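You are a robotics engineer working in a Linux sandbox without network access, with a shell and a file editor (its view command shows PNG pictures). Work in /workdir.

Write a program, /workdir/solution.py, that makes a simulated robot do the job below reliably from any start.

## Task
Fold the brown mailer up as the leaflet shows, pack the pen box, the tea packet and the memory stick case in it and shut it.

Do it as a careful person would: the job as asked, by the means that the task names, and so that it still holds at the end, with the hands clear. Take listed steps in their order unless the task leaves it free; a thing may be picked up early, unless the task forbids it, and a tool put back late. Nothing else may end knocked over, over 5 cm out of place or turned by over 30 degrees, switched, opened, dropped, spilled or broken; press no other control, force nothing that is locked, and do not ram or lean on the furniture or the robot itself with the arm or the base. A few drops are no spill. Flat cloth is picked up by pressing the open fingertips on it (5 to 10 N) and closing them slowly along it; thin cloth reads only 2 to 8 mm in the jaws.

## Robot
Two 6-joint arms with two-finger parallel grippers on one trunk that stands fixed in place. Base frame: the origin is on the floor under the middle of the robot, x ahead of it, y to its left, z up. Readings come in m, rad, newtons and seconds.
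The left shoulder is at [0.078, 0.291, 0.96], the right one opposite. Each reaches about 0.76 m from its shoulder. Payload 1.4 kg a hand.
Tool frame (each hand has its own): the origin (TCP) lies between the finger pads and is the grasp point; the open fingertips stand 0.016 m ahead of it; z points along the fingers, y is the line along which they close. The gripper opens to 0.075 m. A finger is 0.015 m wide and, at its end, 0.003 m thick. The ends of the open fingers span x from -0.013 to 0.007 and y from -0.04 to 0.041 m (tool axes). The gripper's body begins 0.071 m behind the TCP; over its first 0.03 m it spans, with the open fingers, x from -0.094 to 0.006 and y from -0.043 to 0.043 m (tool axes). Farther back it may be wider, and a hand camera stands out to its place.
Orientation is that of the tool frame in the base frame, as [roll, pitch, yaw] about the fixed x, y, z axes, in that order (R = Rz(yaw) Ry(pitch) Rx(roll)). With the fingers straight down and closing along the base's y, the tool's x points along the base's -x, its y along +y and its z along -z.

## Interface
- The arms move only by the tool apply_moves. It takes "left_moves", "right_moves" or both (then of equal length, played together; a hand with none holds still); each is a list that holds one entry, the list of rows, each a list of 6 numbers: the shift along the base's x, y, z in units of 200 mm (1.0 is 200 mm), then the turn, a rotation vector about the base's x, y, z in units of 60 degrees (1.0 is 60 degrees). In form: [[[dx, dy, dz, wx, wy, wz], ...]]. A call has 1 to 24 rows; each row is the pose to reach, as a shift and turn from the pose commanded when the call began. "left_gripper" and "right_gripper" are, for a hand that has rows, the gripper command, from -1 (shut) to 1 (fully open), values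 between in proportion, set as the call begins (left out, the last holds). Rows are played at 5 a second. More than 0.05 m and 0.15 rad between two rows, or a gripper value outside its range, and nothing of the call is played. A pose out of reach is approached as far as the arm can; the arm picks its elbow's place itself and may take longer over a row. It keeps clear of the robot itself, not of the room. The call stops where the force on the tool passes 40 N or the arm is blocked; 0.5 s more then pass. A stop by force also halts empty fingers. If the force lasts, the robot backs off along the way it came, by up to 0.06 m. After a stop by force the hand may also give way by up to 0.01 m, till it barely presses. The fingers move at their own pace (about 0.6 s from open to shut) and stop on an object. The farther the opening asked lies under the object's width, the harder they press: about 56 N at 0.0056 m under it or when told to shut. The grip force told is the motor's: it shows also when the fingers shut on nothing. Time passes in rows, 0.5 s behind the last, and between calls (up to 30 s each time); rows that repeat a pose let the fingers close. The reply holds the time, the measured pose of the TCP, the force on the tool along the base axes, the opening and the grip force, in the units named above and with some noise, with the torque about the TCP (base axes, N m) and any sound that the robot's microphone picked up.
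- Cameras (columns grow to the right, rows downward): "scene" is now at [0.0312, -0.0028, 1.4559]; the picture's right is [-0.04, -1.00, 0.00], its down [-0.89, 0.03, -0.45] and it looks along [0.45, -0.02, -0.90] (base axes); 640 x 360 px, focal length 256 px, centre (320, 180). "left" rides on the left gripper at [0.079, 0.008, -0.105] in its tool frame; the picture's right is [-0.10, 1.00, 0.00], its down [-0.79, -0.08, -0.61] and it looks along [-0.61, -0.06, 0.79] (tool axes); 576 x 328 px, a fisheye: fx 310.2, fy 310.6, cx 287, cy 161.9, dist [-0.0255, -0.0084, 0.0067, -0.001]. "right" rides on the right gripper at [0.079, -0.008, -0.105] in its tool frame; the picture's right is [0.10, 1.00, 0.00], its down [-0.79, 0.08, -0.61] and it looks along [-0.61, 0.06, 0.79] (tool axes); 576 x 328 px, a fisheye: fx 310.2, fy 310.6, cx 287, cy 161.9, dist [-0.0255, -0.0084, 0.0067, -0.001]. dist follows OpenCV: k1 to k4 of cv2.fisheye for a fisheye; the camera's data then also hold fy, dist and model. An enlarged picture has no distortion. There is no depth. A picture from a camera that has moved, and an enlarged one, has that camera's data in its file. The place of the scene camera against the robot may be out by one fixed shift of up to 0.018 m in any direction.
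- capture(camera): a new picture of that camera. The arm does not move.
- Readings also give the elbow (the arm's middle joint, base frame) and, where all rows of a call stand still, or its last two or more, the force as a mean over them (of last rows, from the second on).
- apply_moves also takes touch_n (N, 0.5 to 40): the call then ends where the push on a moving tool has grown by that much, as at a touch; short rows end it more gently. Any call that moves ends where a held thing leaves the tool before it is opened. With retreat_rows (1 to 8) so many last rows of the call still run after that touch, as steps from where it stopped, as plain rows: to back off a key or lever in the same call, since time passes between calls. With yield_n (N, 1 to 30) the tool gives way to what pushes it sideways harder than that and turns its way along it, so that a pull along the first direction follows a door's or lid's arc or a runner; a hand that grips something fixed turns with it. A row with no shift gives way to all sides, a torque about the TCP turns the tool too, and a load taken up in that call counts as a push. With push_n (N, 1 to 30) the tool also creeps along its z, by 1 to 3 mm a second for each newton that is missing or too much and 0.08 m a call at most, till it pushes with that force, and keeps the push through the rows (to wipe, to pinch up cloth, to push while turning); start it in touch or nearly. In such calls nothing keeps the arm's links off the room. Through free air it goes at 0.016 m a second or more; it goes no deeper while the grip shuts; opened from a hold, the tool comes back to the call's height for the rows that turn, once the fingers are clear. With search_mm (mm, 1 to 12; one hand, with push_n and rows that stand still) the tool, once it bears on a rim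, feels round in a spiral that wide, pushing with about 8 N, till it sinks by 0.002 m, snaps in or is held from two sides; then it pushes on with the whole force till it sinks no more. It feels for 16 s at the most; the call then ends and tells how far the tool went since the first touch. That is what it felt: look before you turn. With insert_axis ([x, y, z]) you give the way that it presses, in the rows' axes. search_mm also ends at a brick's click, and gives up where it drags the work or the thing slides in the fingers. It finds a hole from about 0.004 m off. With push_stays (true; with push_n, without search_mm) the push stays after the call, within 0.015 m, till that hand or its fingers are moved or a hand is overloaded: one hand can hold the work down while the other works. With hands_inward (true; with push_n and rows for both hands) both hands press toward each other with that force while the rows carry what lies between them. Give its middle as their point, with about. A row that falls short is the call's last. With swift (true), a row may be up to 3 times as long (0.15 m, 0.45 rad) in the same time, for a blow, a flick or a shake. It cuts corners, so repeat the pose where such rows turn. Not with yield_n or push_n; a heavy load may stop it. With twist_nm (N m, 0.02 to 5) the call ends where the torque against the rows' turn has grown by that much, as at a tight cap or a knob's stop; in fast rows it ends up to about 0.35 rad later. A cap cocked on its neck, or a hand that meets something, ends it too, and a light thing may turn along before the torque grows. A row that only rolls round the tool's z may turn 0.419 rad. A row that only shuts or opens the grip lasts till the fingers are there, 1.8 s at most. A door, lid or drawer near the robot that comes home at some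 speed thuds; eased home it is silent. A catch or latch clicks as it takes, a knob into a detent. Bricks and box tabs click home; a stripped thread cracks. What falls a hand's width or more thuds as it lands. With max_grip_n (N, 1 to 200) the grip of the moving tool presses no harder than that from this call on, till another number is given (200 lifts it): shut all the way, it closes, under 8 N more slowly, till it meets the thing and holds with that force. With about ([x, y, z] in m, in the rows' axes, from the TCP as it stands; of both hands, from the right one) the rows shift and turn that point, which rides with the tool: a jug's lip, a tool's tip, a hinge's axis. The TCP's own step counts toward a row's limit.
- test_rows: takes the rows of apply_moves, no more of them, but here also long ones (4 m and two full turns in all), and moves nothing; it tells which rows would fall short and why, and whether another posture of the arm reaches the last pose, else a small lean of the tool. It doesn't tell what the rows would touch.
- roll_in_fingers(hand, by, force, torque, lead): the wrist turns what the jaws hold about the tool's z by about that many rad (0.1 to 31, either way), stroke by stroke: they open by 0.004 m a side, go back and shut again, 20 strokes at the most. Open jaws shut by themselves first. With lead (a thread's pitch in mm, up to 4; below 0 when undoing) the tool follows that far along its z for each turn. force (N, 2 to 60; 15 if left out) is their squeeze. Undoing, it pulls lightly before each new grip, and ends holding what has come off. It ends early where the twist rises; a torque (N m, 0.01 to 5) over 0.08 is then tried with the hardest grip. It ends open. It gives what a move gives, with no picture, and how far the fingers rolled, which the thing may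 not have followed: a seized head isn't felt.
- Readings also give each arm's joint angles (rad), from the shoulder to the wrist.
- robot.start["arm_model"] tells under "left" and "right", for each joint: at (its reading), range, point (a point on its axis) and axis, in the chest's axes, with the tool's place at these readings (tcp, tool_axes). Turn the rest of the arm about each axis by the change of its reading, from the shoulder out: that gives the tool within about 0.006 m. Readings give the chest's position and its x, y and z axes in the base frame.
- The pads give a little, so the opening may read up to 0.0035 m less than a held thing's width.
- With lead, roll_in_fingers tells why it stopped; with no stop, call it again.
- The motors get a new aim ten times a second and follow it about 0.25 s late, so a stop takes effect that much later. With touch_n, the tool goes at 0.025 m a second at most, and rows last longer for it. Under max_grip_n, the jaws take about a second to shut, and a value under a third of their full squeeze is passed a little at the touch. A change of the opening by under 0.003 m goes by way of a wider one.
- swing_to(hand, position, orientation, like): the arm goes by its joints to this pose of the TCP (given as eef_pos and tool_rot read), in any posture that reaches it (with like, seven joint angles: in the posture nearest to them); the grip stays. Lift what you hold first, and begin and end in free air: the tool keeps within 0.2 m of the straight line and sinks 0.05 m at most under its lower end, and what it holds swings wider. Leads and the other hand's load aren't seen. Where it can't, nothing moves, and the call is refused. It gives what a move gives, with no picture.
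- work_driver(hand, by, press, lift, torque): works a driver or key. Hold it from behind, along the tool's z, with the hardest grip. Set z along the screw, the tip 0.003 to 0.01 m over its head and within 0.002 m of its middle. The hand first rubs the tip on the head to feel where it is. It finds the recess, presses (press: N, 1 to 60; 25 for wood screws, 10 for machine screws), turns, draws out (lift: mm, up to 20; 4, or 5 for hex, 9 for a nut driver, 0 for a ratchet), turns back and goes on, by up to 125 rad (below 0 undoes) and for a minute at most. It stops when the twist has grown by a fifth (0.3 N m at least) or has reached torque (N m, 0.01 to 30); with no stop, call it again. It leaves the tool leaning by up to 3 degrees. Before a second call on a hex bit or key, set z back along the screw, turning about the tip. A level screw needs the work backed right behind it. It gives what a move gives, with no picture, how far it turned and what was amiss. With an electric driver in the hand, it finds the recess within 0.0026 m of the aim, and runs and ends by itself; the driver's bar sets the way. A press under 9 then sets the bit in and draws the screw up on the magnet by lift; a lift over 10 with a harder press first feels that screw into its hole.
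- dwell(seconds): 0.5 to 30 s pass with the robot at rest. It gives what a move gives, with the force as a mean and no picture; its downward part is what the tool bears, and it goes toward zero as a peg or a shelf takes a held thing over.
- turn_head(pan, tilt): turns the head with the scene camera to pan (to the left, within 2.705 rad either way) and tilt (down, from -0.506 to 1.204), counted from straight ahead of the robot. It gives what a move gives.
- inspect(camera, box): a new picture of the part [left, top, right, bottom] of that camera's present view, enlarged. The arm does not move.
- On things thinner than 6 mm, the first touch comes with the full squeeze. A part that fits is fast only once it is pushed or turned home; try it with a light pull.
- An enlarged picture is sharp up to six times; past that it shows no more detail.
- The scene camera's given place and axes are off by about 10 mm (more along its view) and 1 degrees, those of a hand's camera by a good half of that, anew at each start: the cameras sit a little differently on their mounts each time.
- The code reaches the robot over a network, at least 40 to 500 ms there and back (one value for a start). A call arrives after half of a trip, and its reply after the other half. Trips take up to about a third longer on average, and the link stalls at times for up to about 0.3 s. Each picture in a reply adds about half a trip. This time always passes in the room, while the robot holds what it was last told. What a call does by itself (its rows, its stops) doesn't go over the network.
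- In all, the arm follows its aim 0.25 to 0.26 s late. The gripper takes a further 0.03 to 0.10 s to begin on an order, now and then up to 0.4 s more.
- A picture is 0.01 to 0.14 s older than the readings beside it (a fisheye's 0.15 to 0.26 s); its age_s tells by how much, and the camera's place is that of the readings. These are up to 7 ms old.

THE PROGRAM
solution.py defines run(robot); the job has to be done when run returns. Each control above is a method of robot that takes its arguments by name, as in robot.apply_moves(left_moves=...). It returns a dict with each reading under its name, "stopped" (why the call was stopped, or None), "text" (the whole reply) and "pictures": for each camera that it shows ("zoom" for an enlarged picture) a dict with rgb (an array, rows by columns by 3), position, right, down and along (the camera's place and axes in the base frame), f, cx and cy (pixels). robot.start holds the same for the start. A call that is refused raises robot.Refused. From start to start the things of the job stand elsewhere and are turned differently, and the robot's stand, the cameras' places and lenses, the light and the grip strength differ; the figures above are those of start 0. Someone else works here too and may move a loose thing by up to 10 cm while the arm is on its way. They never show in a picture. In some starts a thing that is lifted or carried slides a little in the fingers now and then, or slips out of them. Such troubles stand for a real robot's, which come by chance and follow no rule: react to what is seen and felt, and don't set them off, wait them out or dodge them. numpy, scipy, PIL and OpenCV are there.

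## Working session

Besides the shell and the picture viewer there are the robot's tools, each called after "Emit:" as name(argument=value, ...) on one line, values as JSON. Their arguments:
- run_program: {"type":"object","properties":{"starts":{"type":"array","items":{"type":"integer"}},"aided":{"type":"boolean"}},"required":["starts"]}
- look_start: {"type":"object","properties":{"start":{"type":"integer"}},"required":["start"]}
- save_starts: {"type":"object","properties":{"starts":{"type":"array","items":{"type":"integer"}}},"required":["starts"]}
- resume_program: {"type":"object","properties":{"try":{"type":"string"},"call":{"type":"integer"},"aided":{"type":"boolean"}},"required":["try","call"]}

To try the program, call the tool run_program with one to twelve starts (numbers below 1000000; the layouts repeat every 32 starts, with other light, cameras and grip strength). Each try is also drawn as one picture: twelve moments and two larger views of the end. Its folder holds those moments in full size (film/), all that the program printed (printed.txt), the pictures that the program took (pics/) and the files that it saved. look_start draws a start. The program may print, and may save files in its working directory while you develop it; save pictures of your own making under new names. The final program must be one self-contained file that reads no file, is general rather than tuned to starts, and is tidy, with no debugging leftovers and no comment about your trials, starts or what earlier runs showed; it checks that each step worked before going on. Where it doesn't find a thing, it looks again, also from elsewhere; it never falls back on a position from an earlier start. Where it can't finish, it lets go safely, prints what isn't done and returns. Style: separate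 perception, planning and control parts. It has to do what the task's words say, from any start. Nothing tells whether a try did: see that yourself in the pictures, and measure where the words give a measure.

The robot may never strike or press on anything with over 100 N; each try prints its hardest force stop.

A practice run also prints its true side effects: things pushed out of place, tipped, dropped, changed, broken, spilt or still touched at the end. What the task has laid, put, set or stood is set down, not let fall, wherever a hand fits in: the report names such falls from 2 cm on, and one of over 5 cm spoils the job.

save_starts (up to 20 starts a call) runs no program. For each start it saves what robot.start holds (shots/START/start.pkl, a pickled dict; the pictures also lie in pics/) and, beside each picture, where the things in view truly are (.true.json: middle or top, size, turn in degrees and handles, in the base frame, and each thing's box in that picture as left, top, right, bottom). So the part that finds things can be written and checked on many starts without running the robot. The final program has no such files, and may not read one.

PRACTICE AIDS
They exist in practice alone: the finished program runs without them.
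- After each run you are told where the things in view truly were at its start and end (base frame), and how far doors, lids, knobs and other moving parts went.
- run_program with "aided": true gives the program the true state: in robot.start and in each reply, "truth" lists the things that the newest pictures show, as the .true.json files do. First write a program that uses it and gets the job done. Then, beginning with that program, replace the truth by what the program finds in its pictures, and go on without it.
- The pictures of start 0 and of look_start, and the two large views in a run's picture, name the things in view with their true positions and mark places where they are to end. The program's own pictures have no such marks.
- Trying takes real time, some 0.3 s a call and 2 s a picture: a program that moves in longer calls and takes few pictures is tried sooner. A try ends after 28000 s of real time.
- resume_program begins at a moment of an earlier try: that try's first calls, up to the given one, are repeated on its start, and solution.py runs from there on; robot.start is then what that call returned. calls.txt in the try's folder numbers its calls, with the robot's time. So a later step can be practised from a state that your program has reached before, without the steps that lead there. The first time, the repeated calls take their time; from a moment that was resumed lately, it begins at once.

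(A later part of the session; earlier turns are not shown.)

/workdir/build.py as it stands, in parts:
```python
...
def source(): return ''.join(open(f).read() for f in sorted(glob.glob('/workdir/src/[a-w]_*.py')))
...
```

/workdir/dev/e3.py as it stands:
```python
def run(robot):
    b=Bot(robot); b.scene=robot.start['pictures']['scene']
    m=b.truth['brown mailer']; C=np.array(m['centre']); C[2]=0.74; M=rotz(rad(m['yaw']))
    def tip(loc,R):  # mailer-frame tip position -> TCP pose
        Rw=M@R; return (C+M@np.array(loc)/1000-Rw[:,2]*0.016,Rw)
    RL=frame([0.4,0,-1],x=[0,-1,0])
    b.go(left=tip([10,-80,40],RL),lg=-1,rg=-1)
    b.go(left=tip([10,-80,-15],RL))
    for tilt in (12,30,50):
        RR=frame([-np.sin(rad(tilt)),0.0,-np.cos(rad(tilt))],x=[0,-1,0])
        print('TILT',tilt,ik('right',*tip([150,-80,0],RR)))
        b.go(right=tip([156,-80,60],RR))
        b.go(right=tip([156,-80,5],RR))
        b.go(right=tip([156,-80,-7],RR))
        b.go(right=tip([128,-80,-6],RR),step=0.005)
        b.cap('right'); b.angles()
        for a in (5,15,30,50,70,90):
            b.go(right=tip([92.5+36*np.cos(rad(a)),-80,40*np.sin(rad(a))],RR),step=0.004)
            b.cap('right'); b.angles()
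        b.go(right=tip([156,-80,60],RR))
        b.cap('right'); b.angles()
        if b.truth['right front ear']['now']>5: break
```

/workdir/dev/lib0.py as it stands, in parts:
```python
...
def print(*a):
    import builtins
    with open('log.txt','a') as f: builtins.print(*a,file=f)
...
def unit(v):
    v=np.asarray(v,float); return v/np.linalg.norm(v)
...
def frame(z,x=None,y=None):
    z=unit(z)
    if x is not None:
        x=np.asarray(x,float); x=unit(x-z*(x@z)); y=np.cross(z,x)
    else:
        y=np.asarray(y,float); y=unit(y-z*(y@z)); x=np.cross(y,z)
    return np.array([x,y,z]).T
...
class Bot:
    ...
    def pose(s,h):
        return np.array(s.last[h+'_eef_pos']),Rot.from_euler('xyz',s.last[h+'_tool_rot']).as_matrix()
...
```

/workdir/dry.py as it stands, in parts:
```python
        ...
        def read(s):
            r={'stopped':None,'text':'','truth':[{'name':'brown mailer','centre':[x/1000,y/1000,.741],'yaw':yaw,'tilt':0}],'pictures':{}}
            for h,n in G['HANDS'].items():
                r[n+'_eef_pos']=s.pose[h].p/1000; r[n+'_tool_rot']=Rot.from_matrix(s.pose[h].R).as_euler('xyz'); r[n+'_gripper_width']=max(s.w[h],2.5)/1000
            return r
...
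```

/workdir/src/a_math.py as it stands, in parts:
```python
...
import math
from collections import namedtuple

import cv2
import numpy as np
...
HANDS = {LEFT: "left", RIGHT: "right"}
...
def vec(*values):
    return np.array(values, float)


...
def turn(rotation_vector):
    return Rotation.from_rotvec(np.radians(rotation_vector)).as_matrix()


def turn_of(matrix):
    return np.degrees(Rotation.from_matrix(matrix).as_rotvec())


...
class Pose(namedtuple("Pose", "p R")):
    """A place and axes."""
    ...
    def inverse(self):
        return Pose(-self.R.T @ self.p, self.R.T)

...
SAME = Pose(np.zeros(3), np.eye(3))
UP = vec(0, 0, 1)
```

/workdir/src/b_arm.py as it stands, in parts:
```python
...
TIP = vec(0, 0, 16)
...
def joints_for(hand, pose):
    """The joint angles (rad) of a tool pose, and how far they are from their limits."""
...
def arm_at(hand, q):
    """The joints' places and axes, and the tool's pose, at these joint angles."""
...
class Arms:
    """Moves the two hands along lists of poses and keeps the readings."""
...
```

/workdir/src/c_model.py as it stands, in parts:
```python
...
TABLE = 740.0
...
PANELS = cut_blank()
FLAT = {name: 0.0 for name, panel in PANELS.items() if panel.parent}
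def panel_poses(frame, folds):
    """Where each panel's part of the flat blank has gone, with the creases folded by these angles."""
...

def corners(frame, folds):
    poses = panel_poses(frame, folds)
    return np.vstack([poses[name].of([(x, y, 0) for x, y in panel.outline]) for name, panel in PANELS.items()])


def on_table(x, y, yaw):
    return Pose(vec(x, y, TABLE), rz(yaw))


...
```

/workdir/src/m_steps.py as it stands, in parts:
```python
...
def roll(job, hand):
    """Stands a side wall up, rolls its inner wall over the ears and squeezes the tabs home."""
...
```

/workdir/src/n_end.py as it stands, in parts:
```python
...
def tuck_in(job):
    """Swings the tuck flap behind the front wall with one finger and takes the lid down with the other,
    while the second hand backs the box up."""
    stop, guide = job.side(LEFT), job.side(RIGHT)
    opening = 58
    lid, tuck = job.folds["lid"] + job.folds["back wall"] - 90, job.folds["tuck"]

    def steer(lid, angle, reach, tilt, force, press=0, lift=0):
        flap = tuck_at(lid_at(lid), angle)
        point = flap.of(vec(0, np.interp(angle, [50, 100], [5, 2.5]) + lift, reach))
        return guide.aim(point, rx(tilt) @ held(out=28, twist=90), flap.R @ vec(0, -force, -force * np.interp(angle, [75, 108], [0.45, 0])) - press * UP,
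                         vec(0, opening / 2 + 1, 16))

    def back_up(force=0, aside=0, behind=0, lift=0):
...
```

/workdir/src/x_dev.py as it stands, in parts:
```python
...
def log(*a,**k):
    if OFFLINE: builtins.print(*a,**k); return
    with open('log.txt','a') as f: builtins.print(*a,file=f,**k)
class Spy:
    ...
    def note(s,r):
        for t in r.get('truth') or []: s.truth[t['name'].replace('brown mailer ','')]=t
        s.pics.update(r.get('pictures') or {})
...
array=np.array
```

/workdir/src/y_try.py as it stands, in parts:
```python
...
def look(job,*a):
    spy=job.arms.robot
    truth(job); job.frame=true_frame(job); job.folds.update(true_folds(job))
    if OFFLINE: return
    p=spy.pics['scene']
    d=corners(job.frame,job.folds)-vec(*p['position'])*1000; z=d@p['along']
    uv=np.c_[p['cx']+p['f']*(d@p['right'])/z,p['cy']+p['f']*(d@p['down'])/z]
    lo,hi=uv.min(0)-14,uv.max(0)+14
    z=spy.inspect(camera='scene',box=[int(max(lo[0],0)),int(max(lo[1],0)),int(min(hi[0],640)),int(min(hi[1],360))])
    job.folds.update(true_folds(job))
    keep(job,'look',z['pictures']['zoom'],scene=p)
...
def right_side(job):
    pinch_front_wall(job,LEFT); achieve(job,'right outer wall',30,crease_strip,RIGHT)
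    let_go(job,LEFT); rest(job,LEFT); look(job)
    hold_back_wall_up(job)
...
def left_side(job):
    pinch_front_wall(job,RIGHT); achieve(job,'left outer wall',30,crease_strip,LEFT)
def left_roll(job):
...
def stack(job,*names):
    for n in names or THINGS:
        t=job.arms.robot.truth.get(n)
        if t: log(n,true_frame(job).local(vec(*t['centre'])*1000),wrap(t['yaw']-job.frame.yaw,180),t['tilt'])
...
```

View /workdir/v/m.png

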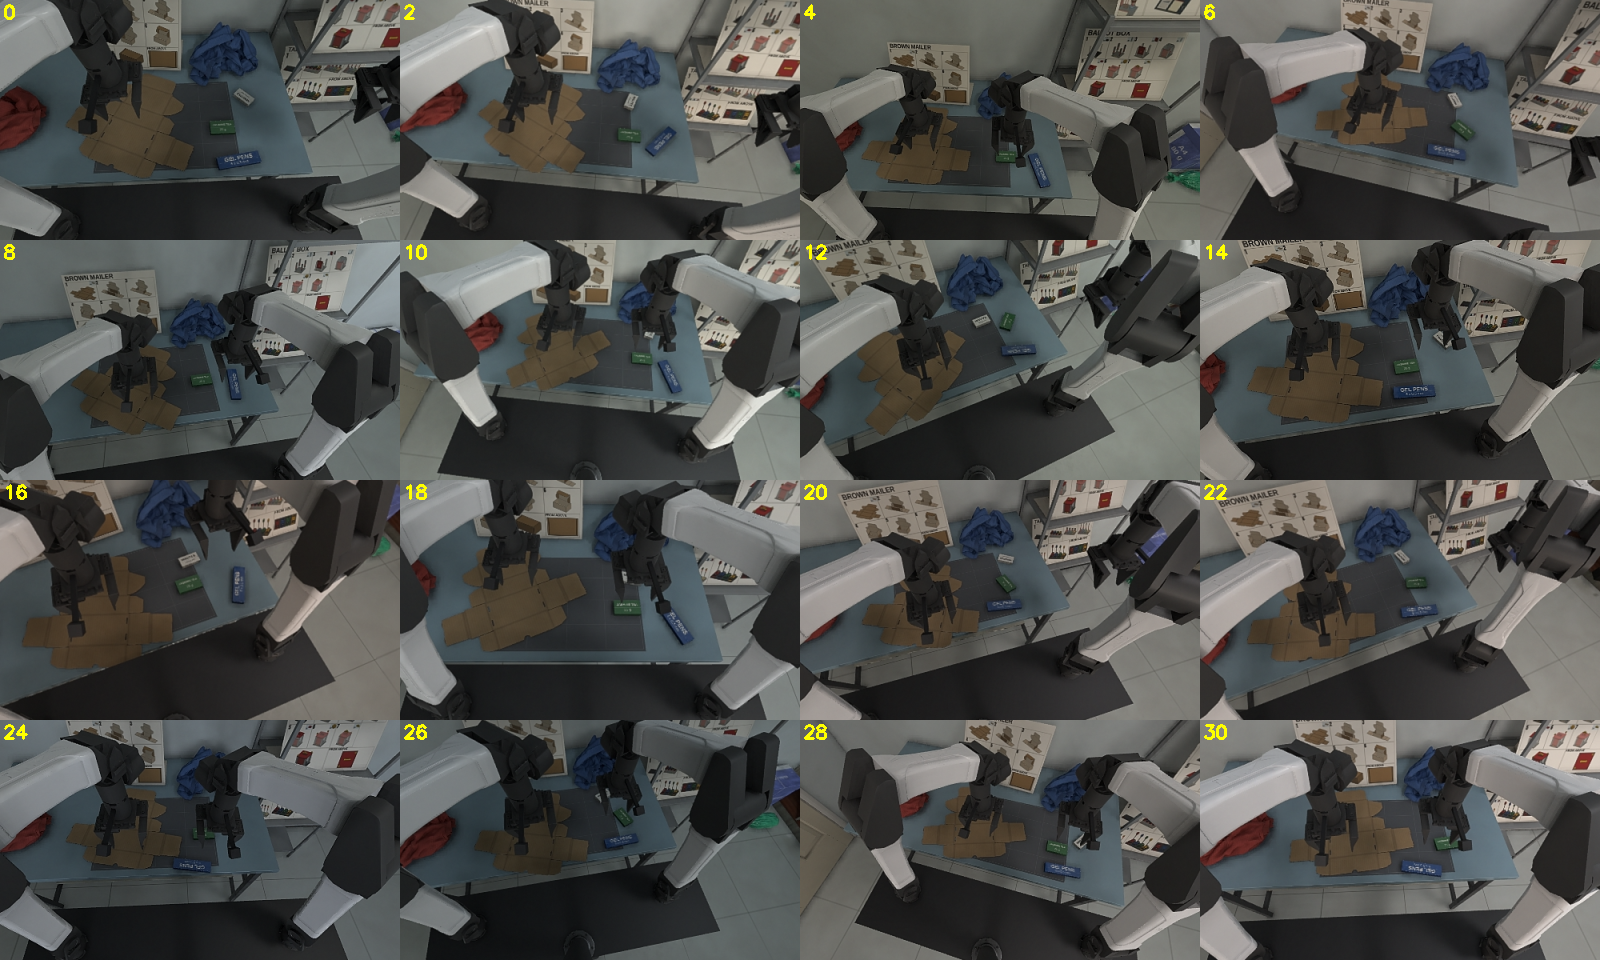

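View /workdir/v/t.png

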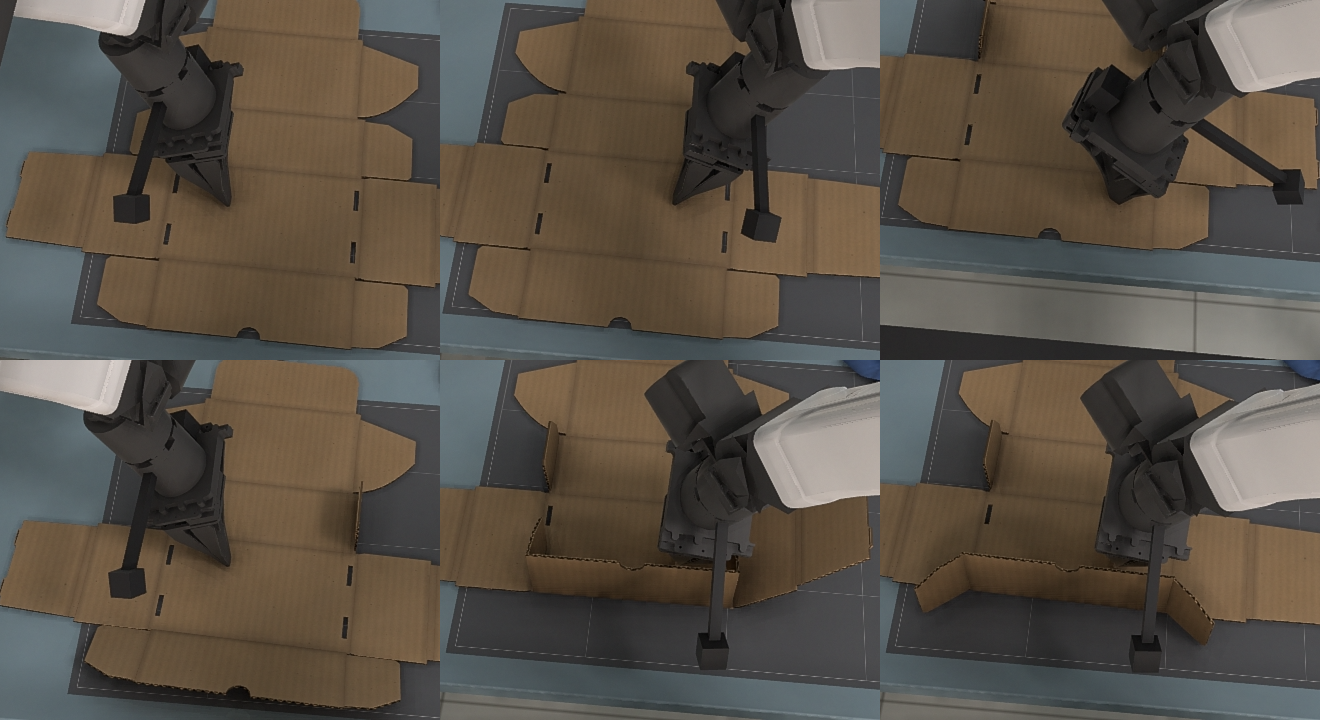

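```bash
cd /workdir && cat > src/d_sight.py <<'E'


# ---------------------------------------------------------------- perception: pictures

CARD_TINT = vec(0.29, -0.40)
MAP_CELL = 3.0


class View:
    """A picture of the scene camera, with what the robot's own arms hide marked."""

    def __init__(self, picture, mount=SAME, cast=vec(0, 0)):
        axes = Rotation.from_matrix(np.column_stack([picture[key] for key in ("right", "down", "along")]))
        self.pose = Pose(vec(*picture["position"]) * 1000, axes.as_matrix()) @ mount
        self.f, self.centre = picture["f"], vec(picture["cx"], picture["cy"]) - 0.5
        self.rgb = cv2.GaussianBlur(np.float32(picture["rgb"]), (0, 0), 0.7) * np.float32(np.exp([-cast[0], 0, -cast[1]]))
        logs = np.log(self.rgb + 4)
        self.tint = logs[..., ::2] - logs[..., 1:2]
        self.light = np.log(self.rgb.mean(2) + 10)
        self.clear = np.ones(self.light.shape, np.float32)

    def project(self, points, pose=None):
        local = (pose or self.pose).local(points)
        return self.centre + self.f * local[..., :2] / local[..., 2:]

    def rays(self, pixels):
        flat = (np.asarray(pixels, float) - self.centre) / self.f
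        return np.concatenate([flat, np.ones_like(flat[..., :1])], -1) @ self.pose.R.T

    def on_plane(self, pixels, height):
        rays = self.rays(pixels)
        return self.pose.p + rays * (height - self.pose.p[2]) / rays[..., 2:]

    def hide_arm(self, hand, tool):
        places = arm_at(hand, joints_for(hand, tool)[0])[0]
        for first, last, radius in ((places[1], places[2], 50), (places[2], places[3], 50), (places[3], places[4], 55),
                                    (places[4], tool.of([-44, 0, -95]), 62), (tool.of([-44, 0, -70]), tool.of([-20, 0, -35]), 50),
                                    (tool.of([-20, 0, -35]), tool.of(TIP), 24), (places[4], tool.of([85, 0, -105]), 28)):
            for point in np.linspace(first, last, 9):
                size = self.f * radius / self.pose.local(point)[2]
                if 0 < size < 2000:
                    cv2.circle(self.clear, np.int32(self.project(point)).tolist(), int(size), 0, -1)

    def card(self):
        """From 0 to 1, how much each pixel has the card's colour."""
        red, blue = self.tint[..., 0], self.tint[..., 1]
        return np.clip((red - blue - 0.2) / 0.25, 0, 1) * np.clip(np.minimum(red - 0.02, 0.68 - red) / 0.1, 0, 1)


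def sample(image, pixels, outside=0.0):
    pixels = np.float32(pixels)
    grid = pixels.reshape(len(pixels), -1, 2)
    return cv2.remap(image, grid, None, cv2.INTER_LINEAR, borderValue=outside).reshape(pixels.shape[:-1] + image.shape[2:])


def paint(shape, polygons):
    mask = np.zeros(shape[:2], np.uint8)
    for polygon in polygons:
        cv2.fillConvexPoly(mask, np.int32(np.round(polygon * 16)), 1, shift=4)
    return mask


class Map:
    """A patch of a level plane, seen from straight above."""

    def __init__(self, low, high, height=TABLE, cell=MAP_CELL):
        self.low, self.cell = vec(*low), cell
        x, y = np.meshgrid(np.arange(low[0], high[0], cell), np.arange(low[1], high[1], cell))
        self.points = np.dstack([x, y, np.full(x.shape, height)])
        self.shape = x.shape

    def of(self, view, image):
        return sample(image, view.project(self.points))

    def cells(self, points):
        return (np.asarray(points)[..., :2] - self.low) / self.cell

    def paint(self, polygons):
        return paint(self.shape, [self.cells(polygon) for polygon in polygons])


# ---------------------------------------------------------------- perception: the mailer

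def rim_of(outline, spacing=6):
    """Points along an outline, and points just inside and just ahead of each."""
    outline = np.array([(x, y, 0) for x, y in outline])
    points = []
    for first, last in zip(outline, np.roll(outline, -1, 0)):
        count = round(np.linalg.norm(last - first) / spacing)
        ahead = unit(last - first)
        inward = np.cross(UP, ahead) * np.sign(np.cross(UP, ahead) @ (outline.mean(0) - first))
        points += [(point, point + inward, point + ahead) for point in np.linspace(first, last, 2 * count + 1)[1::2]]
    return np.array(points)


RIMS = {name: rim_of(panel.outline) for name, panel in PANELS.items()}


class Sketch:
    """How the mailer would look in a view, if it stood and were folded like this."""

    def __init__(self, view, frame, folds):
        self.view, self.poses = view, panel_poses(frame, folds)
        self.polygons = [view.project(polygon) for polygon in faces(self.poses)]
        self.mask = paint(view.light.shape, self.polygons)

    def edges(self):
        """The points of all panels' rims: in the picture, their outward directions, and whether they can be seen."""
        rims = np.vstack([self.poses[name].of(rim) for name, rim in RIMS.items()])
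        pixels, inside, ahead = self.view.project(rims).transpose(1, 0, 2)
        normals = (ahead - pixels)[:, ::-1] * (1, -1)
        normals *= (np.sign(((pixels - inside) * normals).sum(1)) / (np.linalg.norm(normals, axis=1) + 1e-9))[:, None]
        seen = sample(self.view.clear, pixels) > 0.5
        for name, panel in PANELS.items():
            eye, points = self.poses[name].local(self.view.pose.p), self.poses[name].local(rims[:, 0])
            crossing = points[:, :2] + (eye - points)[:, :2] * (points[:, 2] / (points[:, 2] - eye[2]))[:, None]
            outline = np.array(panel.outline)
            sides, offsets = np.roll(outline, -1, 0) - outline, crossing[:, None] - outline
            turning = sides[:, 0] * offsets[..., 1] - sides[:, 1] * offsets[..., 0]
            seen &= ~(((turning > 0).all(1) | (turning < 0).all(1)) & (points[:, 2] * np.sign(eye[2]) < -1))
        return pixels, normals, seen


class MailerFinder:
    """Fits the folding blank to one view."""

    def __init__(self, view):
        self.view = view
        self.card = view.card()
        self.vote = (2 * self.card - 1) * view.clear
        self.warmth = view.rgb[..., 0] - view.rgb[..., 2]
        self.slope = np.dstack([cv2.Sobel(view.light, cv2.CV_32F, *order) / 8 for order in ((1, 0), (0, 1))])

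    def locate(self, frame, folds, radius, swing):
        """The frame near this one at which the outline covers the card best."""
        area = Map(frame.p[:2] - 420 - radius, frame.p[:2] + 420 + radius)
        votes, best = area.of(self.view, self.vote), (-np.inf, frame)
        border = int(radius / MAP_CELL)
        for yaw in frame.yaw + np.arange(-swing, swing + 1, 3):
            outline = [self.view.on_plane(self.view.project(face), TABLE)
                       for face in faces(panel_poses(on_table(*frame.p[:2], yaw), folds))]
            scores = cv2.matchTemplate(votes, np.float32(area.paint(outline)[border:-border, border:-border]), cv2.TM_CCORR)
            _, score, _, cell = cv2.minMaxLoc(scores)
            if score > best[0]:
                best = score, on_table(*(frame.p[:2] + (vec(*cell) - border) * MAP_CELL), yaw)
        return best[1]

    def score(self, frame, folds):
        sketch = Sketch(self.view, frame, folds)
        pixels, normals, seen = sketch.edges()
        across = pixels[seen, None] + normals[seen, None] * vec(-1.5, 0, 1.5)[:, None]
        contrast = np.abs((sample(self.slope, across) * normals[seen, None]).sum(2)).max(1)
        scale = self.view.f / np.linalg.norm(frame.p - self.view.pose.p)
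        return (sketch.mask * self.vote).sum() / scale ** 2 + EDGE_WORTH * (np.minimum(contrast / 0.07, 1) - 0.4).sum()

    def scan(self, frame, folds, name, low, high):
        """The folds with this crease at the angle that explains the picture best."""
        for angles in (np.arange(low, high + 1, 4), np.arange(-3, 4)):
            start = folds[name] if angles[0] == -3 and len(angles) == 7 else 0
            folds = max(({**folds, name: float(start + angle)} for angle in angles), key=lambda f: self.score(frame, f))
        return folds

    def refine(self, frame, folds, names, level=False):
        """Pulls the outline onto the card's edges, by the frame, the named folds and, if asked, the camera's tilt and height.
        Returns the frame, the folds, the camera's pose and the share of the outline that was met."""
        def state(values):
            tilt = turn([*values[3:5], 0]) if level else np.eye(3)
            camera = Pose(self.view.pose.p + level * values[5] * UP, tilt @ self.view.pose.R)
            return (on_table(*(frame.p[:2] + values[:2]), frame.yaw + values[2]),
                    {**folds, **{name: folds[name] + change for name, change in zip(names, values[6:])}}, camera)

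        def rim(values):
            place, angles, camera = state(values)
            poses = panel_poses(place, angles)
            return self.view.project(np.vstack([poses[name].of(rim[:, 0]) for name, rim in RIMS.items()]), camera)

        values, doubt = np.zeros(6 + len(names)), vec(50, 50, 10, 1, 1, 12, *[2] * len(names))
        spread = SPREAD * self.view.f / np.linalg.norm(frame.p - self.view.pose.p)
        for reach in (9, 5, 3):
            sketch = Sketch(self.view, *state(values)[:2])
            pixels, normals, seen = sketch.edges()
            seen &= (sample(sketch.mask, pixels + 3 * normals) + sample(sketch.mask, pixels + 6 * normals)) == 0
            if seen.sum() < 20:
                return frame, folds, self.view.pose, 0
            pixels, normals, steps = rim(values)[seen], normals[seen], np.arange(-reach, reach + 0.1, 0.25)
            line = pixels[:, None] + normals[:, None] * steps[:, None]
            drop = sample(self.warmth, line - normals[:, None]) - sample(self.warmth, line + normals[:, None])
            found = line[np.arange(len(line)), drop.argmax(1)]
            good = (sample(self.card, found - 3 * normals) - sample(self.card, found + 3 * normals)) > 0.5

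            def misses(values):
                return ((found - rim(values)[seen]) * normals).sum(1)[good] - spread

            values = least_squares(lambda v: np.r_[misses(v), v / doubt], values, loss="soft_l1", f_scale=0.7,
                                   x_scale=doubt, max_nfev=12).x
        return (*state(values), (np.abs(misses(values)) < 2.5).sum() / len(good))


EDGE_WORTH = 25
SPREAD = 0.5
E
python3 - <<'E'
s=open('/workdir/src/c_model.py').read()
a=s.index('def corners'); b=s.index('def on_table')
s=s[:a]+'''def faces(poses):
    return [poses[name].of([(x, y, 0) for x, y in panel.outline]) for name, panel in PANELS.items()]


def corners(frame, folds):
    return np.vstack(faces(panel_poses(frame, folds)))


'''+s[b:]
open('/workdir/src/c_model.py','w').write(s)
E
cat > dev/t_level.py <<'E'
import sys,pickle,time; sys.path.insert(0,'/workdir'); import build
exec(build.source()); np.set_printoptions(precision=1,suppress=True)
ims=[]
for f in sys.argv[1:]:
    d=pickle.load(open(f,'rb')); v=View(d['pic']); T=Pose(*d['frame'])
    for h in HANDS: v.hide_arm(h,Pose(*d['poses'][h]))
    t=time.time(); m=MailerFinder(v); fr=m.locate(on_table(400,150,-90),FLAT,200,45); t1=time.time()
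    fr,fo,cam,q=m.refine(fr,FLAT,[],True)
    print(f,'err',fr.p-T.p,round(fr.yaw-T.yaw,2),'cam',cam.p-v.pose.p,turn_of(cam.R@v.pose.R.T).round(2).tolist(),'q %.2f'%q,'t %.1f %.1f'%(t1-t,time.time()-t1), np.median(v.tint[m.card>.9],0).round(2).tolist())
    v.pose=cam; sk=Sketch(v,fr,fo); px,n,seen=sk.edges(); im=cv2.resize(d['pic']['rgb'],None,fx=2,fy=2,interpolation=cv2.INTER_CUBIC)
    for p in px[seen]: cv2.circle(im,np.int32(np.round((p*2+.5)*16)).tolist(),16,(0,255,0),-1,cv2.LINE_AA,4)
    ims.append(im)
cv2.imwrite('v/m.png',ims[-1][:,:,::-1])
E
python3 dev/t_level.py runs/056_start22/look_004.pkl runs/056_start22/look_011.pkl runs/056_start22/look_018.pkl
```

```text
runs/056_start22/look_004.pkl err [  4.6 -13.9   0. ] -0.54 cam [ 0.   0.  -1.4] [-0.38, 0.07, 0.0] q 0.99 t 0.2 0.1 [0.20999999344348907, -0.30000001192092896]
runs/056_start22/look_011.pkl err [  5.2 -14.3   0. ] -0.59 cam [ 0.   0.  -2.2] [-0.45, 0.01, -0.0] q 0.99 t 0.1 0.1 [0.20999999344348907, -0.30000001192092896]
runs/056_start22/look_018.pkl err [  4.  -13.7   0. ] -0.56 cam [ 0.   0.  -2.1] [-0.37, 0.03, -0.0] q 0.98 t 0.1 0.1 [0.20999999344348907, -0.30000001192092896]
```

View /workdir/v/m.png

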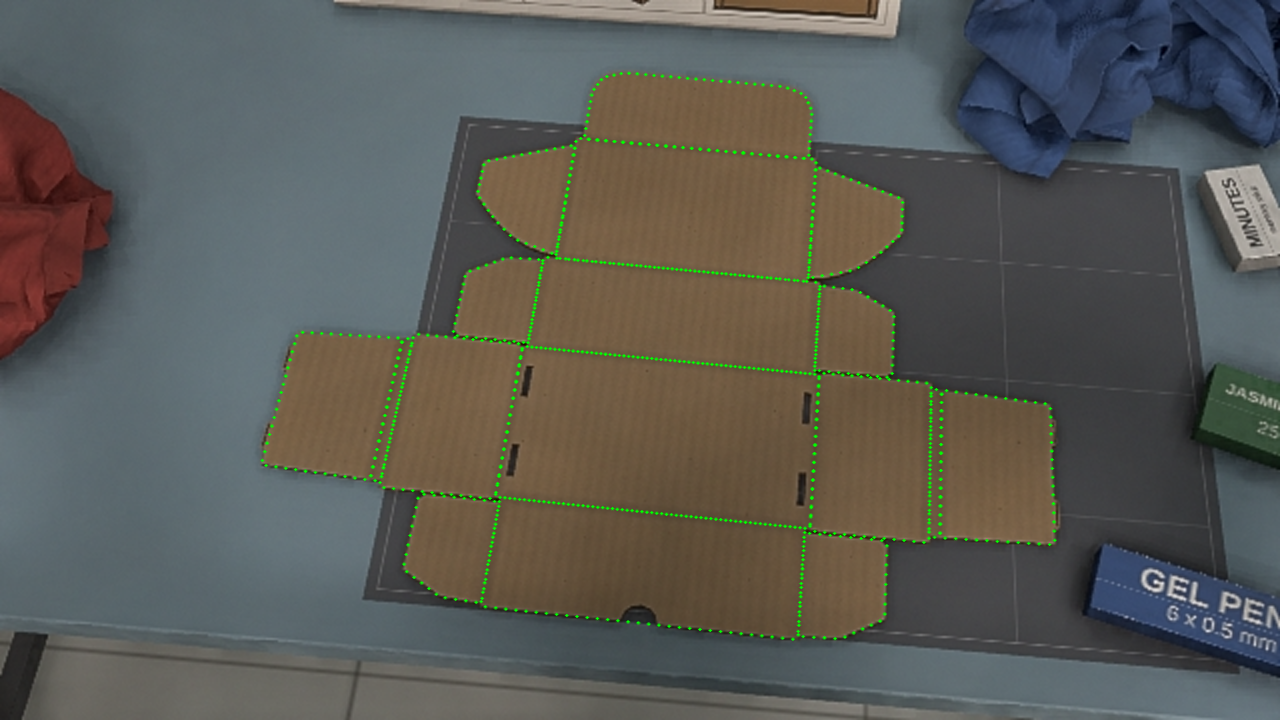

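```bash
cd /workdir && python3 - <<'E'
s=open('/workdir/src/d_sight.py').read()
a=s.index('    def scan('); b=s.index('    def refine')
s=s[:a]+'''    def scan(self, frame, folds, name, angles):
        """The folds with this crease at the angle that explains the picture best."""
        return max(({**folds, name: float(angle)} for angle in angles), key=lambda trial: self.score(frame, trial))

    def fit(self, frame, folds, doubts, radius=60, swing=12):
        """The frame and folds in the picture, given the ranges of the folds in doubt, and how well they fit."""
        for _ in range(2):
            frame = self.refine(self.locate(frame, folds, radius, swing), folds, [])[0]
            for name, (low, high) in doubts.items():
                folds = self.scan(frame, folds, name, np.arange(low, high + 1, 3))
            radius, swing = 12, 3
        frame, folds, _, share = self.refine(frame, folds, list(FLAT))
        for name in doubts:
            folds = self.scan(frame, folds, name, folds[name] + vec(0, -1, 1, -2, 2))
        return frame, folds, share

'''+s[b:]
open('/workdir/src/d_sight.py','w').write(s)
E
cat > dev/t_scan.py <<'E'
import sys,pickle,time,glob; sys.path.insert(0,'/workdir'); import build
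exec(build.source()); np.set_printoptions(precision=1,suppress=True)
def short(k): return ''.join(w[0] for w in k.split())
d=pickle.load(open('runs/056_start22/look_018.pkl','rb')); v=View(d['pic']); T=Pose(*d['frame'])
fr,fo,cam,q=MailerFinder(v).refine(MailerFinder(v).locate(T,FLAT,60,6),FLAT,[],True)
G=T@fr.inverse(); mount=v.pose.inverse()@G@cam
ims=[]; prev=FLAT
for f in sorted(glob.glob('runs/05[689]*/look*')+glob.glob('runs/06[0156]*/look*')+glob.glob('runs/057*/look_1[01]*')):
    if len(sys.argv)>1 and not any(a in f for a in sys.argv[1:]): continue
    d=pickle.load(open(f,'rb')); v=View(d['pic'],mount); T=Pose(*d['frame']); tf=d['folds']
    for h in HANDS: v.hide_arm(h,Pose(*d['poses'][h]))
    folds={k:(0 if a<10 else 90 if abs(a-90)<8 and k!='back wall' else round(a/5)*5) for k,a in tf.items()}
    if tf['right wing']>30: doubts={'lid':(10,104),'tuck':(20,110)}; folds.update(lid=37,tuck=45)
    elif tf['back wall']>30: doubts={'back wall':(40,100),'left outer wall':(0,93)} if tf['left wall top']<50 else {'back wall':(70,100)}
    elif tf['front wall']>70: doubts={'front wall':(0,110),'right front ear':(0,125),'left front ear':(0,125),'right outer wall':(0,93)}
    else: doubts={'right back ear':(0,110),'left back ear':(0,110),'front wall':(0,110)}
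    t=time.time(); m=MailerFinder(v); fr,fo,q=m.fit(on_table(T.p[0]+20,T.p[1]-15,T.yaw+5),folds,doubts)
    print(f[5:8],f[-7:-4],(fr.p-T.p)[:2],'%.1f'%(fr.yaw-T.yaw),'q %.2f t %.1f'%(q,time.time()-t),' '.join('%s %.0f/%.0f%s'%(short(k),fo[k],tf[k],'**'*int(abs(fo[k]-tf[k])>5)) for k in doubts),d['truth']['brown mailer']['tilt'] or '')
    sk=Sketch(v,fr,fo); px,n,seen=sk.edges(); im=(d['pic']['rgb']*(.6+.4*v.clear[...,None])).astype(np.uint8)
    for p in px[seen]: cv2.circle(im,np.int32(np.round(p*16)).tolist(),8,(0,255,0),-1,cv2.LINE_AA,4)
    ims.append(im)
ims=(ims+[ims[0]*0]*4)[:4]
cv2.imwrite('v/m.png',np.vstack([np.hstack(ims[:2]),np.hstack(ims[2:])])[:,:,::-1])
E
python3 dev/t_scan.py
cat > dev/t_first.py <<'E'
import sys,pickle,time,glob,json; sys.path.insert(0,'/workdir'); import build
exec(build.source()); np.set_printoptions(precision=1,suppress=True)
for n in range(32):
    st=pickle.load(open(f'shots/{n}/start.pkl','rb')); v=View(st['pictures']['scene'])
    class R: start=st
    A=Arms(R)
    for h in HANDS: v.hide_arm(h,A.pose(h))
    t=json.load(open(f'shots/{n}/pics/000_scene.true.json')); t=t if isinstance(t,list) else t['things']; t=[a for a in t if a['name']=='brown mailer'][0]
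    m=MailerFinder(v); fr=m.locate(on_table(400,150,-90),FLAT,240,54); fr,fo,cam,q=m.refine(fr,FLAT,[])
    inside=(Sketch(v,fr,FLAT).mask*v.clear)>0
    print(n,fr.p[:2]-vec(*t['centre'][:2])*1000,'%.1f q %.2f'%(fr.yaw-t['yaw'],q),'tint %.2f %.2f'%tuple(np.median(v.tint[inside],0)),'L %.0f'%np.median(v.rgb[inside]),end=' | ' if n%2==0 else '\n')
E
python3 dev/t_first.py
```

```text
056 004 [-0.1 -0.2] 0.0 q 0.99 t 1.0 rbe -1/0 lbe -2/0 fw 3/0 
056 011 [0.6 0.3] -0.0 q 0.98 t 0.9 rbe -2/0 lbe -3/0 fw 3/0 
056 018 [-0.2 -0.1] 0.0 q 0.99 t 0.9 rbe -3/0 lbe -3/0 fw 3/0 
056 046 [ 0.7 -0.3] 0.1 q 0.99 t 0.9 rbe 96/94 lbe -2/0 fw 2/0 
056 068 [-0.5 -0.1] 0.0 q 0.99 t 0.9 rbe 94/93 lbe 97/97 fw 3/0 
057 102 [-0.5 -0.2] 0.1 q 0.91 t 1.2 fw 66/91** rfe 1/-39** lfe 2/-39** row 1/0 
057 118 [-3.7  0.3] 0.1 q 0.59 t 1.3 fw 83/84 rfe 85/-39** lfe 4/-39** row 3/0 20
058 085 [ 0.1 -0.6] -0.3 q 0.99 t 0.9 rbe 95/93 lbe 87/87 fw 22/24 
058 102 [-0.2  0.3] -0.2 q 0.90 t 1.2 fw 66/91** rfe 2/-39** lfe 2/-39** row 1/0 
058 107 [-0.2 -0.6] 0.5 q 0.85 t 1.2 fw 66/91** rfe 1/-39** lfe 2/-39** row 1/0 
058 119 [-0.5 -0.3] 0.7 q 0.94 t 1.3 fw 66/91** rfe -1/95** lfe 0/-39** row 1/0 
058 124 [ 0.2 -1.1] -0.1 q 0.88 t 1.3 fw 66/91** rfe -1/95** lfe 2/-39** row 1/0 
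058 136 [-0.2 -0.3] 0.4 q 0.99 t 1.2 fw 66/90** rfe 1/95** lfe 1/95** row 0/0 
058 141 [-0.3 -0.3] 0.1 q 0.95 t 1.2 fw 65/90** rfe -1/95** lfe -0/95** row 1/0 
058 152 [ 0.4 -0.2] 0.1 q 0.96 t 1.1 fw 66/92** rfe 19/95** lfe -1/95** row 47/46 
058 158 [ 0.5 -0.2] 0.2 q 0.99 t 1.3 fw 92/92 rfe 100/95 lfe 100/95 row 46/46 
058 187 [-0.3 -0.4] -0.2 q 0.97 t 0.6 bw 89/88 low 78/0** 
059 141 [ 0.5 -0.8] -0.1 q 0.94 t 1.2 fw 65/90** rfe -1/95** lfe -0/95** row 0/0 
059 152 [-0.2 -1.2] -0.1 q 0.94 t 1.2 fw 90/92 rfe 99/95 lfe -2/95** row 47/46 
059 158 [-0.  -0.9] -0.1 q 0.98 t 1.3 fw 67/92** rfe 19/95** lfe 1/95** row 47/46 
059 187 [ 0.2 -0. ] 0.6 q 0.97 t 0.6 bw 89/88 low -0/0 
059 216 [-0.   0.1] -0.2 q 0.99 t 0.6 bw 85/84 low 0/0 
059 221 [-0.5  0.5] -0.1 q 0.94 t 0.6 bw 85/84 low 0/0 
060 214 [0.1 0.2] -0.1 q 0.99 t 0.6 bw 85/83 low -1/0 
060 219 [ 0.2 -0.1] 0.4 q 0.94 t 0.6 bw 85/83 low 1/0 
060 230 [-0.2 -0.4] 0.6 q 0.93 t 0.6 bw 84/83 low 47/90** 
060 255 [ 0.2 -0.8] 0.6 q 1.00 t 0.3 bw 85/84 
060 266 [ 0.2 -0.4] -0.2 q 0.99 t 0.3 bw 85/84 
060 277 [ 0.2 -0.5] -0.2 q 0.98 t 0.3 bw 85/84 
060 288 [ 0.2 -0.4] -0.2 q 0.98 t 0.3 bw 85/83 
060 316 [-0.  -0.2] 0.4 q 0.99 t 0.7 l 32/15** t 37/34 
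060 331 [-0.8 -0.1] 0.4 q 1.00 t 0.7 l 58/58 t 51/44** 
060 339 [-0.1 -0. ] 0.3 q 1.00 t 0.7 l 69/70 t 40/32** 
061 339 [-0.4  0.5] -0.1 q 1.00 t 0.7 l 66/66 t 46/42 
061 347 [-0.3  0. ] -0.2 q 1.00 t 0.8 l 75/74 t 31/30 
065 316 [-0.6  0.2] 0.4 q 1.00 t 0.7 l 32/0** t 46/44 
066 339 [-0.4  0.2] 0.6 q 1.00 t 0.8 l 69/68 t 90/92 
066 347 [-0.5  0. ] 0.6 q 0.99 t 0.7 l 99/99 t 112/80** 
0 [-7.3 -5.7] 0.1 q 0.68 tint 0.14 -0.29 L 62 | 1 [  6.1 -11.2] 0.7 q 0.78 tint 0.28 -0.35 L 60
2 [-3.3  1.6] 0.3 q 0.95 tint 0.17 -0.30 L 76 | 3 [ 19.2 -10.8] 0.0 q 0.98 tint 0.13 -0.32 L 62
4 [4.3 0.6] -0.0 q 0.96 tint 0.17 -0.35 L 58 | 5 [4.5 1.7] -0.5 q 0.96 tint 0.19 -0.30 L 56
6 [17.4 13. ] -0.5 q 0.95 tint 0.20 -0.30 L 67 | 7 [15.9 -1. ] 0.4 q 0.94 tint 0.15 -0.27 L 70
8 [  4.3 -13.8] -1.3 q 0.95 tint 0.13 -0.30 L 49 | 9 [-21.6   3.6] 1.1 q 0.83 tint 0.16 -0.26 L 65
10 [12.3 -4.5] -0.4 q 0.93 tint 0.14 -0.29 L 69 | 11 [10.9  1.4] -0.7 q 0.94 tint 0.16 -0.31 L 64
12 [16.9 14.6] -1.0 q 0.99 tint 0.15 -0.32 L 59 | 13 [-8.7 20.4] -0.5 q 0.85 tint 0.15 -0.29 L 69
14 [1.8 2. ] 0.2 q 0.93 tint 0.18 -0.32 L 58 | 15 [7.1 5.4] 0.1 q 0.94 tint 0.23 -0.35 L 51
16 [ 8.5 18.3] -0.0 q 0.88 tint 0.22 -0.33 L 54 | 17 [  9.  -10.8] -0.6 q 0.95 tint 0.15 -0.32 L 55
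18 [-0.3  8.8] 1.2 q 0.92 tint 0.15 -0.28 L 63 | 19 [-3.3 22. ] 0.0 q 0.94 tint 0.25 -0.42 L 29
20 [ 5.1 -5.2] 0.1 q 0.96 tint 0.19 -0.29 L 58 | 21 [  6.5 -11.3] -0.0 q 0.91 tint 0.17 -0.34 L 83
22 [ 6.5 -9.6] -0.7 q 0.86 tint 0.20 -0.29 L 64 | 23 [-10.9 -17.2] -0.1 q 0.96 tint 0.19 -0.30 L 59
24 [12.4  3.6] 1.0 q 0.83 tint 0.13 -0.26 L 49 | 25 [23.8 -6.4] -0.6 q 0.94 tint 0.20 -0.34 L 67
26 [ 4.  11.8] -1.0 q 0.88 tint 0.12 -0.27 L 42 | 27 [-6.1  7.1] 0.3 q 0.93 tint 0.12 -0.26 L 70
28 [ 23.9 -10.6] -0.5 q 0.90 tint 0.19 -0.30 L 62 | 29 [-1.7  6.6] 1.1 q 0.96 tint 0.19 -0.28 L 58
30 [-16.   11.9] -0.9 q 0.89 tint 0.18 -0.27 L 70 | 31 [-4.4 -9.5] 0.4 q 0.94 tint 0.17 -0.31 L 62
```

```bash
cd /workdir && python3 - <<'E'
s=open('/workdir/src/d_sight.py').read()
a=s.index('    def score('); b=s.index('    def scan')
s=s[:a]+'''    def score(self, frame, folds):
        sketch = Sketch(self.view, frame, folds)
        pixels, normals, seen = sketch.edges()
        half = normals[:, ::-1] * (1, -1) * 3 * self.view.f / np.linalg.norm(frame.p - self.view.pose.p)
        lines = np.zeros_like(sketch.mask)
        cv2.polylines(lines, np.int32(np.stack([pixels - half, pixels + half], 1)[seen] * 16), False, 1, 3, shift=4)
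        return (sketch.mask * self.vote).sum() + (lines * self.edge_vote).sum()

'''+s[b:]
s=s.replace('''        self.slope = np.dstack([cv2.Sobel(view.light, cv2.CV_32F, *order) / 8 for order in ((1, 0), (0, 1))])
''','''        slope = np.hypot(*(cv2.Sobel(view.light, cv2.CV_32F, *order) / 8 for order in ((1, 0), (0, 1))))
        self.edge_vote = EDGE_WORTH * (np.minimum(slope / 0.07, 1) - 0.3) * view.clear * cv2.dilate(self.card, np.ones((5, 5)))
''').replace('EDGE_WORTH = 25','EDGE_WORTH = 2').replace("CARD_TINT = vec(0.29, -0.40)","CARD_TINT = vec(0.2, -0.32)").replace("np.clip((red - blue - 0.2) / 0.25, 0, 1) * np.clip(np.minimum(red - 0.02, 0.68 - red) / 0.1, 0, 1)","np.clip((red - blue - 0.17) / 0.2, 0, 1) * np.clip(np.minimum(red + 0.02, 0.62 - red) / 0.1, 0, 1)")
open('/workdir/src/d_sight.py','w').write(s)
s=open('dev/t_scan.py').read()
s=s.replace("'right front ear':(0,125),'left front ear':(0,125)","'right front ear':(-60,125),'left front ear':(-60,125)").replace("(0 if a<10 else","(0 if abs(a)<10 else")
open('dev/t_scan.py','w').write(s)
E
python3 dev/t_scan.py | cut -c1-8,20- | grep -v 'bw 8'
```

```text
056 004  0.0 q 0.99 t 1.1 rbe -1/0 lbe -2/0 fw 1/0 
056 011 0.1 q 0.99 t 1.1 rbe -0/0 lbe -1/0 fw -0/0 
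056 018  0.0 q 0.98 t 1.1 rbe -1/0 lbe -0/0 fw -1/0 
056 046  0.1 q 0.99 t 1.1 rbe 102/94** lbe 0/0 fw 1/0 
056 068  0.0 q 0.99 t 1.1 rbe 102/93** lbe 97/97 fw 0/0 
057 102  0.1 q 0.99 t 1.7 fw 92/91 rfe -42/-39 lfe -40/-39 row 0/0 
057 118  0.2 q 0.42 t 1.9 fw 92/84** rfe -34/-39** lfe -27/-39** row -2/0 20
058 085  -0.2 q 0.99 t 1.2 rbe 101/93** lbe 86/87 fw 23/24 
058 102  -0.2 q 0.99 t 1.8 fw 91/91 rfe -40/-39 lfe -41/-39 row 1/0 
058 107  0.5 q 0.94 t 1.7 fw 91/91 rfe -41/-39 lfe -40/-39 row 0/0 
058 119  0.7 q 0.99 t 1.7 fw 91/91 rfe 99/95 lfe -40/-39 row 0/0 
058 124  -0.1 q 0.95 t 1.8 fw 91/91 rfe 21/95** lfe -40/-39 row -0/0 
058 136  0.4 q 0.99 t 1.9 fw 91/90 rfe 99/95 lfe 100/95 row 0/0 
058 141  0.1 q 0.94 t 1.7 fw 91/90 rfe 101/95** lfe 15/95** row 0/0 
058 152  0.1 q 0.94 t 1.8 fw 92/92 rfe 98/95 lfe 18/95** row 47/46 
058 158  0.2 q 0.99 t 1.9 fw 92/92 rfe 98/95 lfe 100/95 row 46/46 
059 141  -0.1 q 0.94 t 1.7 fw 91/90 rfe 100/95 lfe 12/95** row 0/0 
059 152  -0.1 q 0.95 t 1.7 fw 92/92 rfe 99/95 lfe 18/95** row 47/46 
059 158  -0.1 q 0.99 t 1.8 fw 92/92 rfe 99/95 lfe 100/95 row 47/46 
060 316  0.4 q 1.00 t 0.8 l 32/15** t 37/34 
060 331  0.4 q 0.94 t 0.8 l 43/58** t 72/44** 
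060 339  0.3 q 0.99 t 0.7 l 69/70 t 40/32** 
061 339  -0.1 q 1.00 t 0.8 l 66/66 t 46/42 
061 347  -0.2 q 1.00 t 0.8 l 72/74 t 49/30** 
065 316  0.4 q 1.00 t 0.8 l 31/0** t 47/44 
066 339  0.5 q 0.93 t 0.8 l 42/68** t 41/92** 
066 347  0.6 q 0.98 t 0.7 l 99/99 t 111/80** 
```

```bash
cd /workdir && python3 - <<'E'
s=open('/workdir/src/d_sight.py').read()
a=s.index('    def scan('); b=s.index('    def refine')
s=s[:a]+'''    def scan(self, frame, folds, choices):
        """The folds with those of the given angles that explain the picture best."""
        trials = ({**folds, **dict(zip(choices, map(float, angles)))} for angles in product(*choices.values()))
        return max(trials, key=lambda trial: self.score(frame, trial))

    def fit(self, frame, folds, doubts, radius=60, swing=12):
        """The frame and folds in the picture, given the ranges of one or two folds in doubt, and how well they fit."""
        for _ in range(2):
            frame = self.refine(self.locate(frame, folds, radius, swing), folds, [])[0]
            folds = self.scan(frame, folds, {name: np.arange(low, high + 1, 2 * len(doubts)) for name, (low, high) in doubts.items()})
            radius, swing = 12, 3
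        frame, folds, _, share = self.refine(frame, folds, list(FLAT))
        return frame, self.scan(frame, folds, {name: folds[name] + vec(0, -1, 1, -2, 2) for name in doubts}), share

'''+s[b:]
open('/workdir/src/d_sight.py','w').write(s)
s=open('src/a_math.py').read()
s=s.replace("from collections import namedtuple\n","from collections import namedtuple\nfrom itertools import product\n")
open('src/a_math.py','w').write(s)
s=open('dev/t_scan.py').read()
s=s.replace("' '.join('%s %.0f/%.0f%s'","'bw %.1f'%fo['back wall'],' '.join('%s %.0f/%.0f%s'").replace("round(a/5)*5)","round(a/5)*5 if k!='back wall' else round(a))")
open('dev/t_scan.py','w').write(s)
E
python3 dev/t_scan.py 065_start22/look_316 066_start22/look_339 060_start22/look_331 061_start22/look_347
```

```text
060 331 [-0.8 -0.1] 0.4 q 0.99 t 4.1 bw 82.9 l 59/58 t 50/44** 
061 347 [-0.3  0.1] -0.2 q 1.00 t 4.4 bw 83.0 l 75/74 t 34/30 
065 316 [-0.6  0.2] 0.4 q 1.00 t 4.4 bw 85.7 l 33/0** t 46/44 
066 339 [-0.4  0.2] 0.6 q 1.00 t 4.3 bw 82.8 l 69/68 t 91/92 
```

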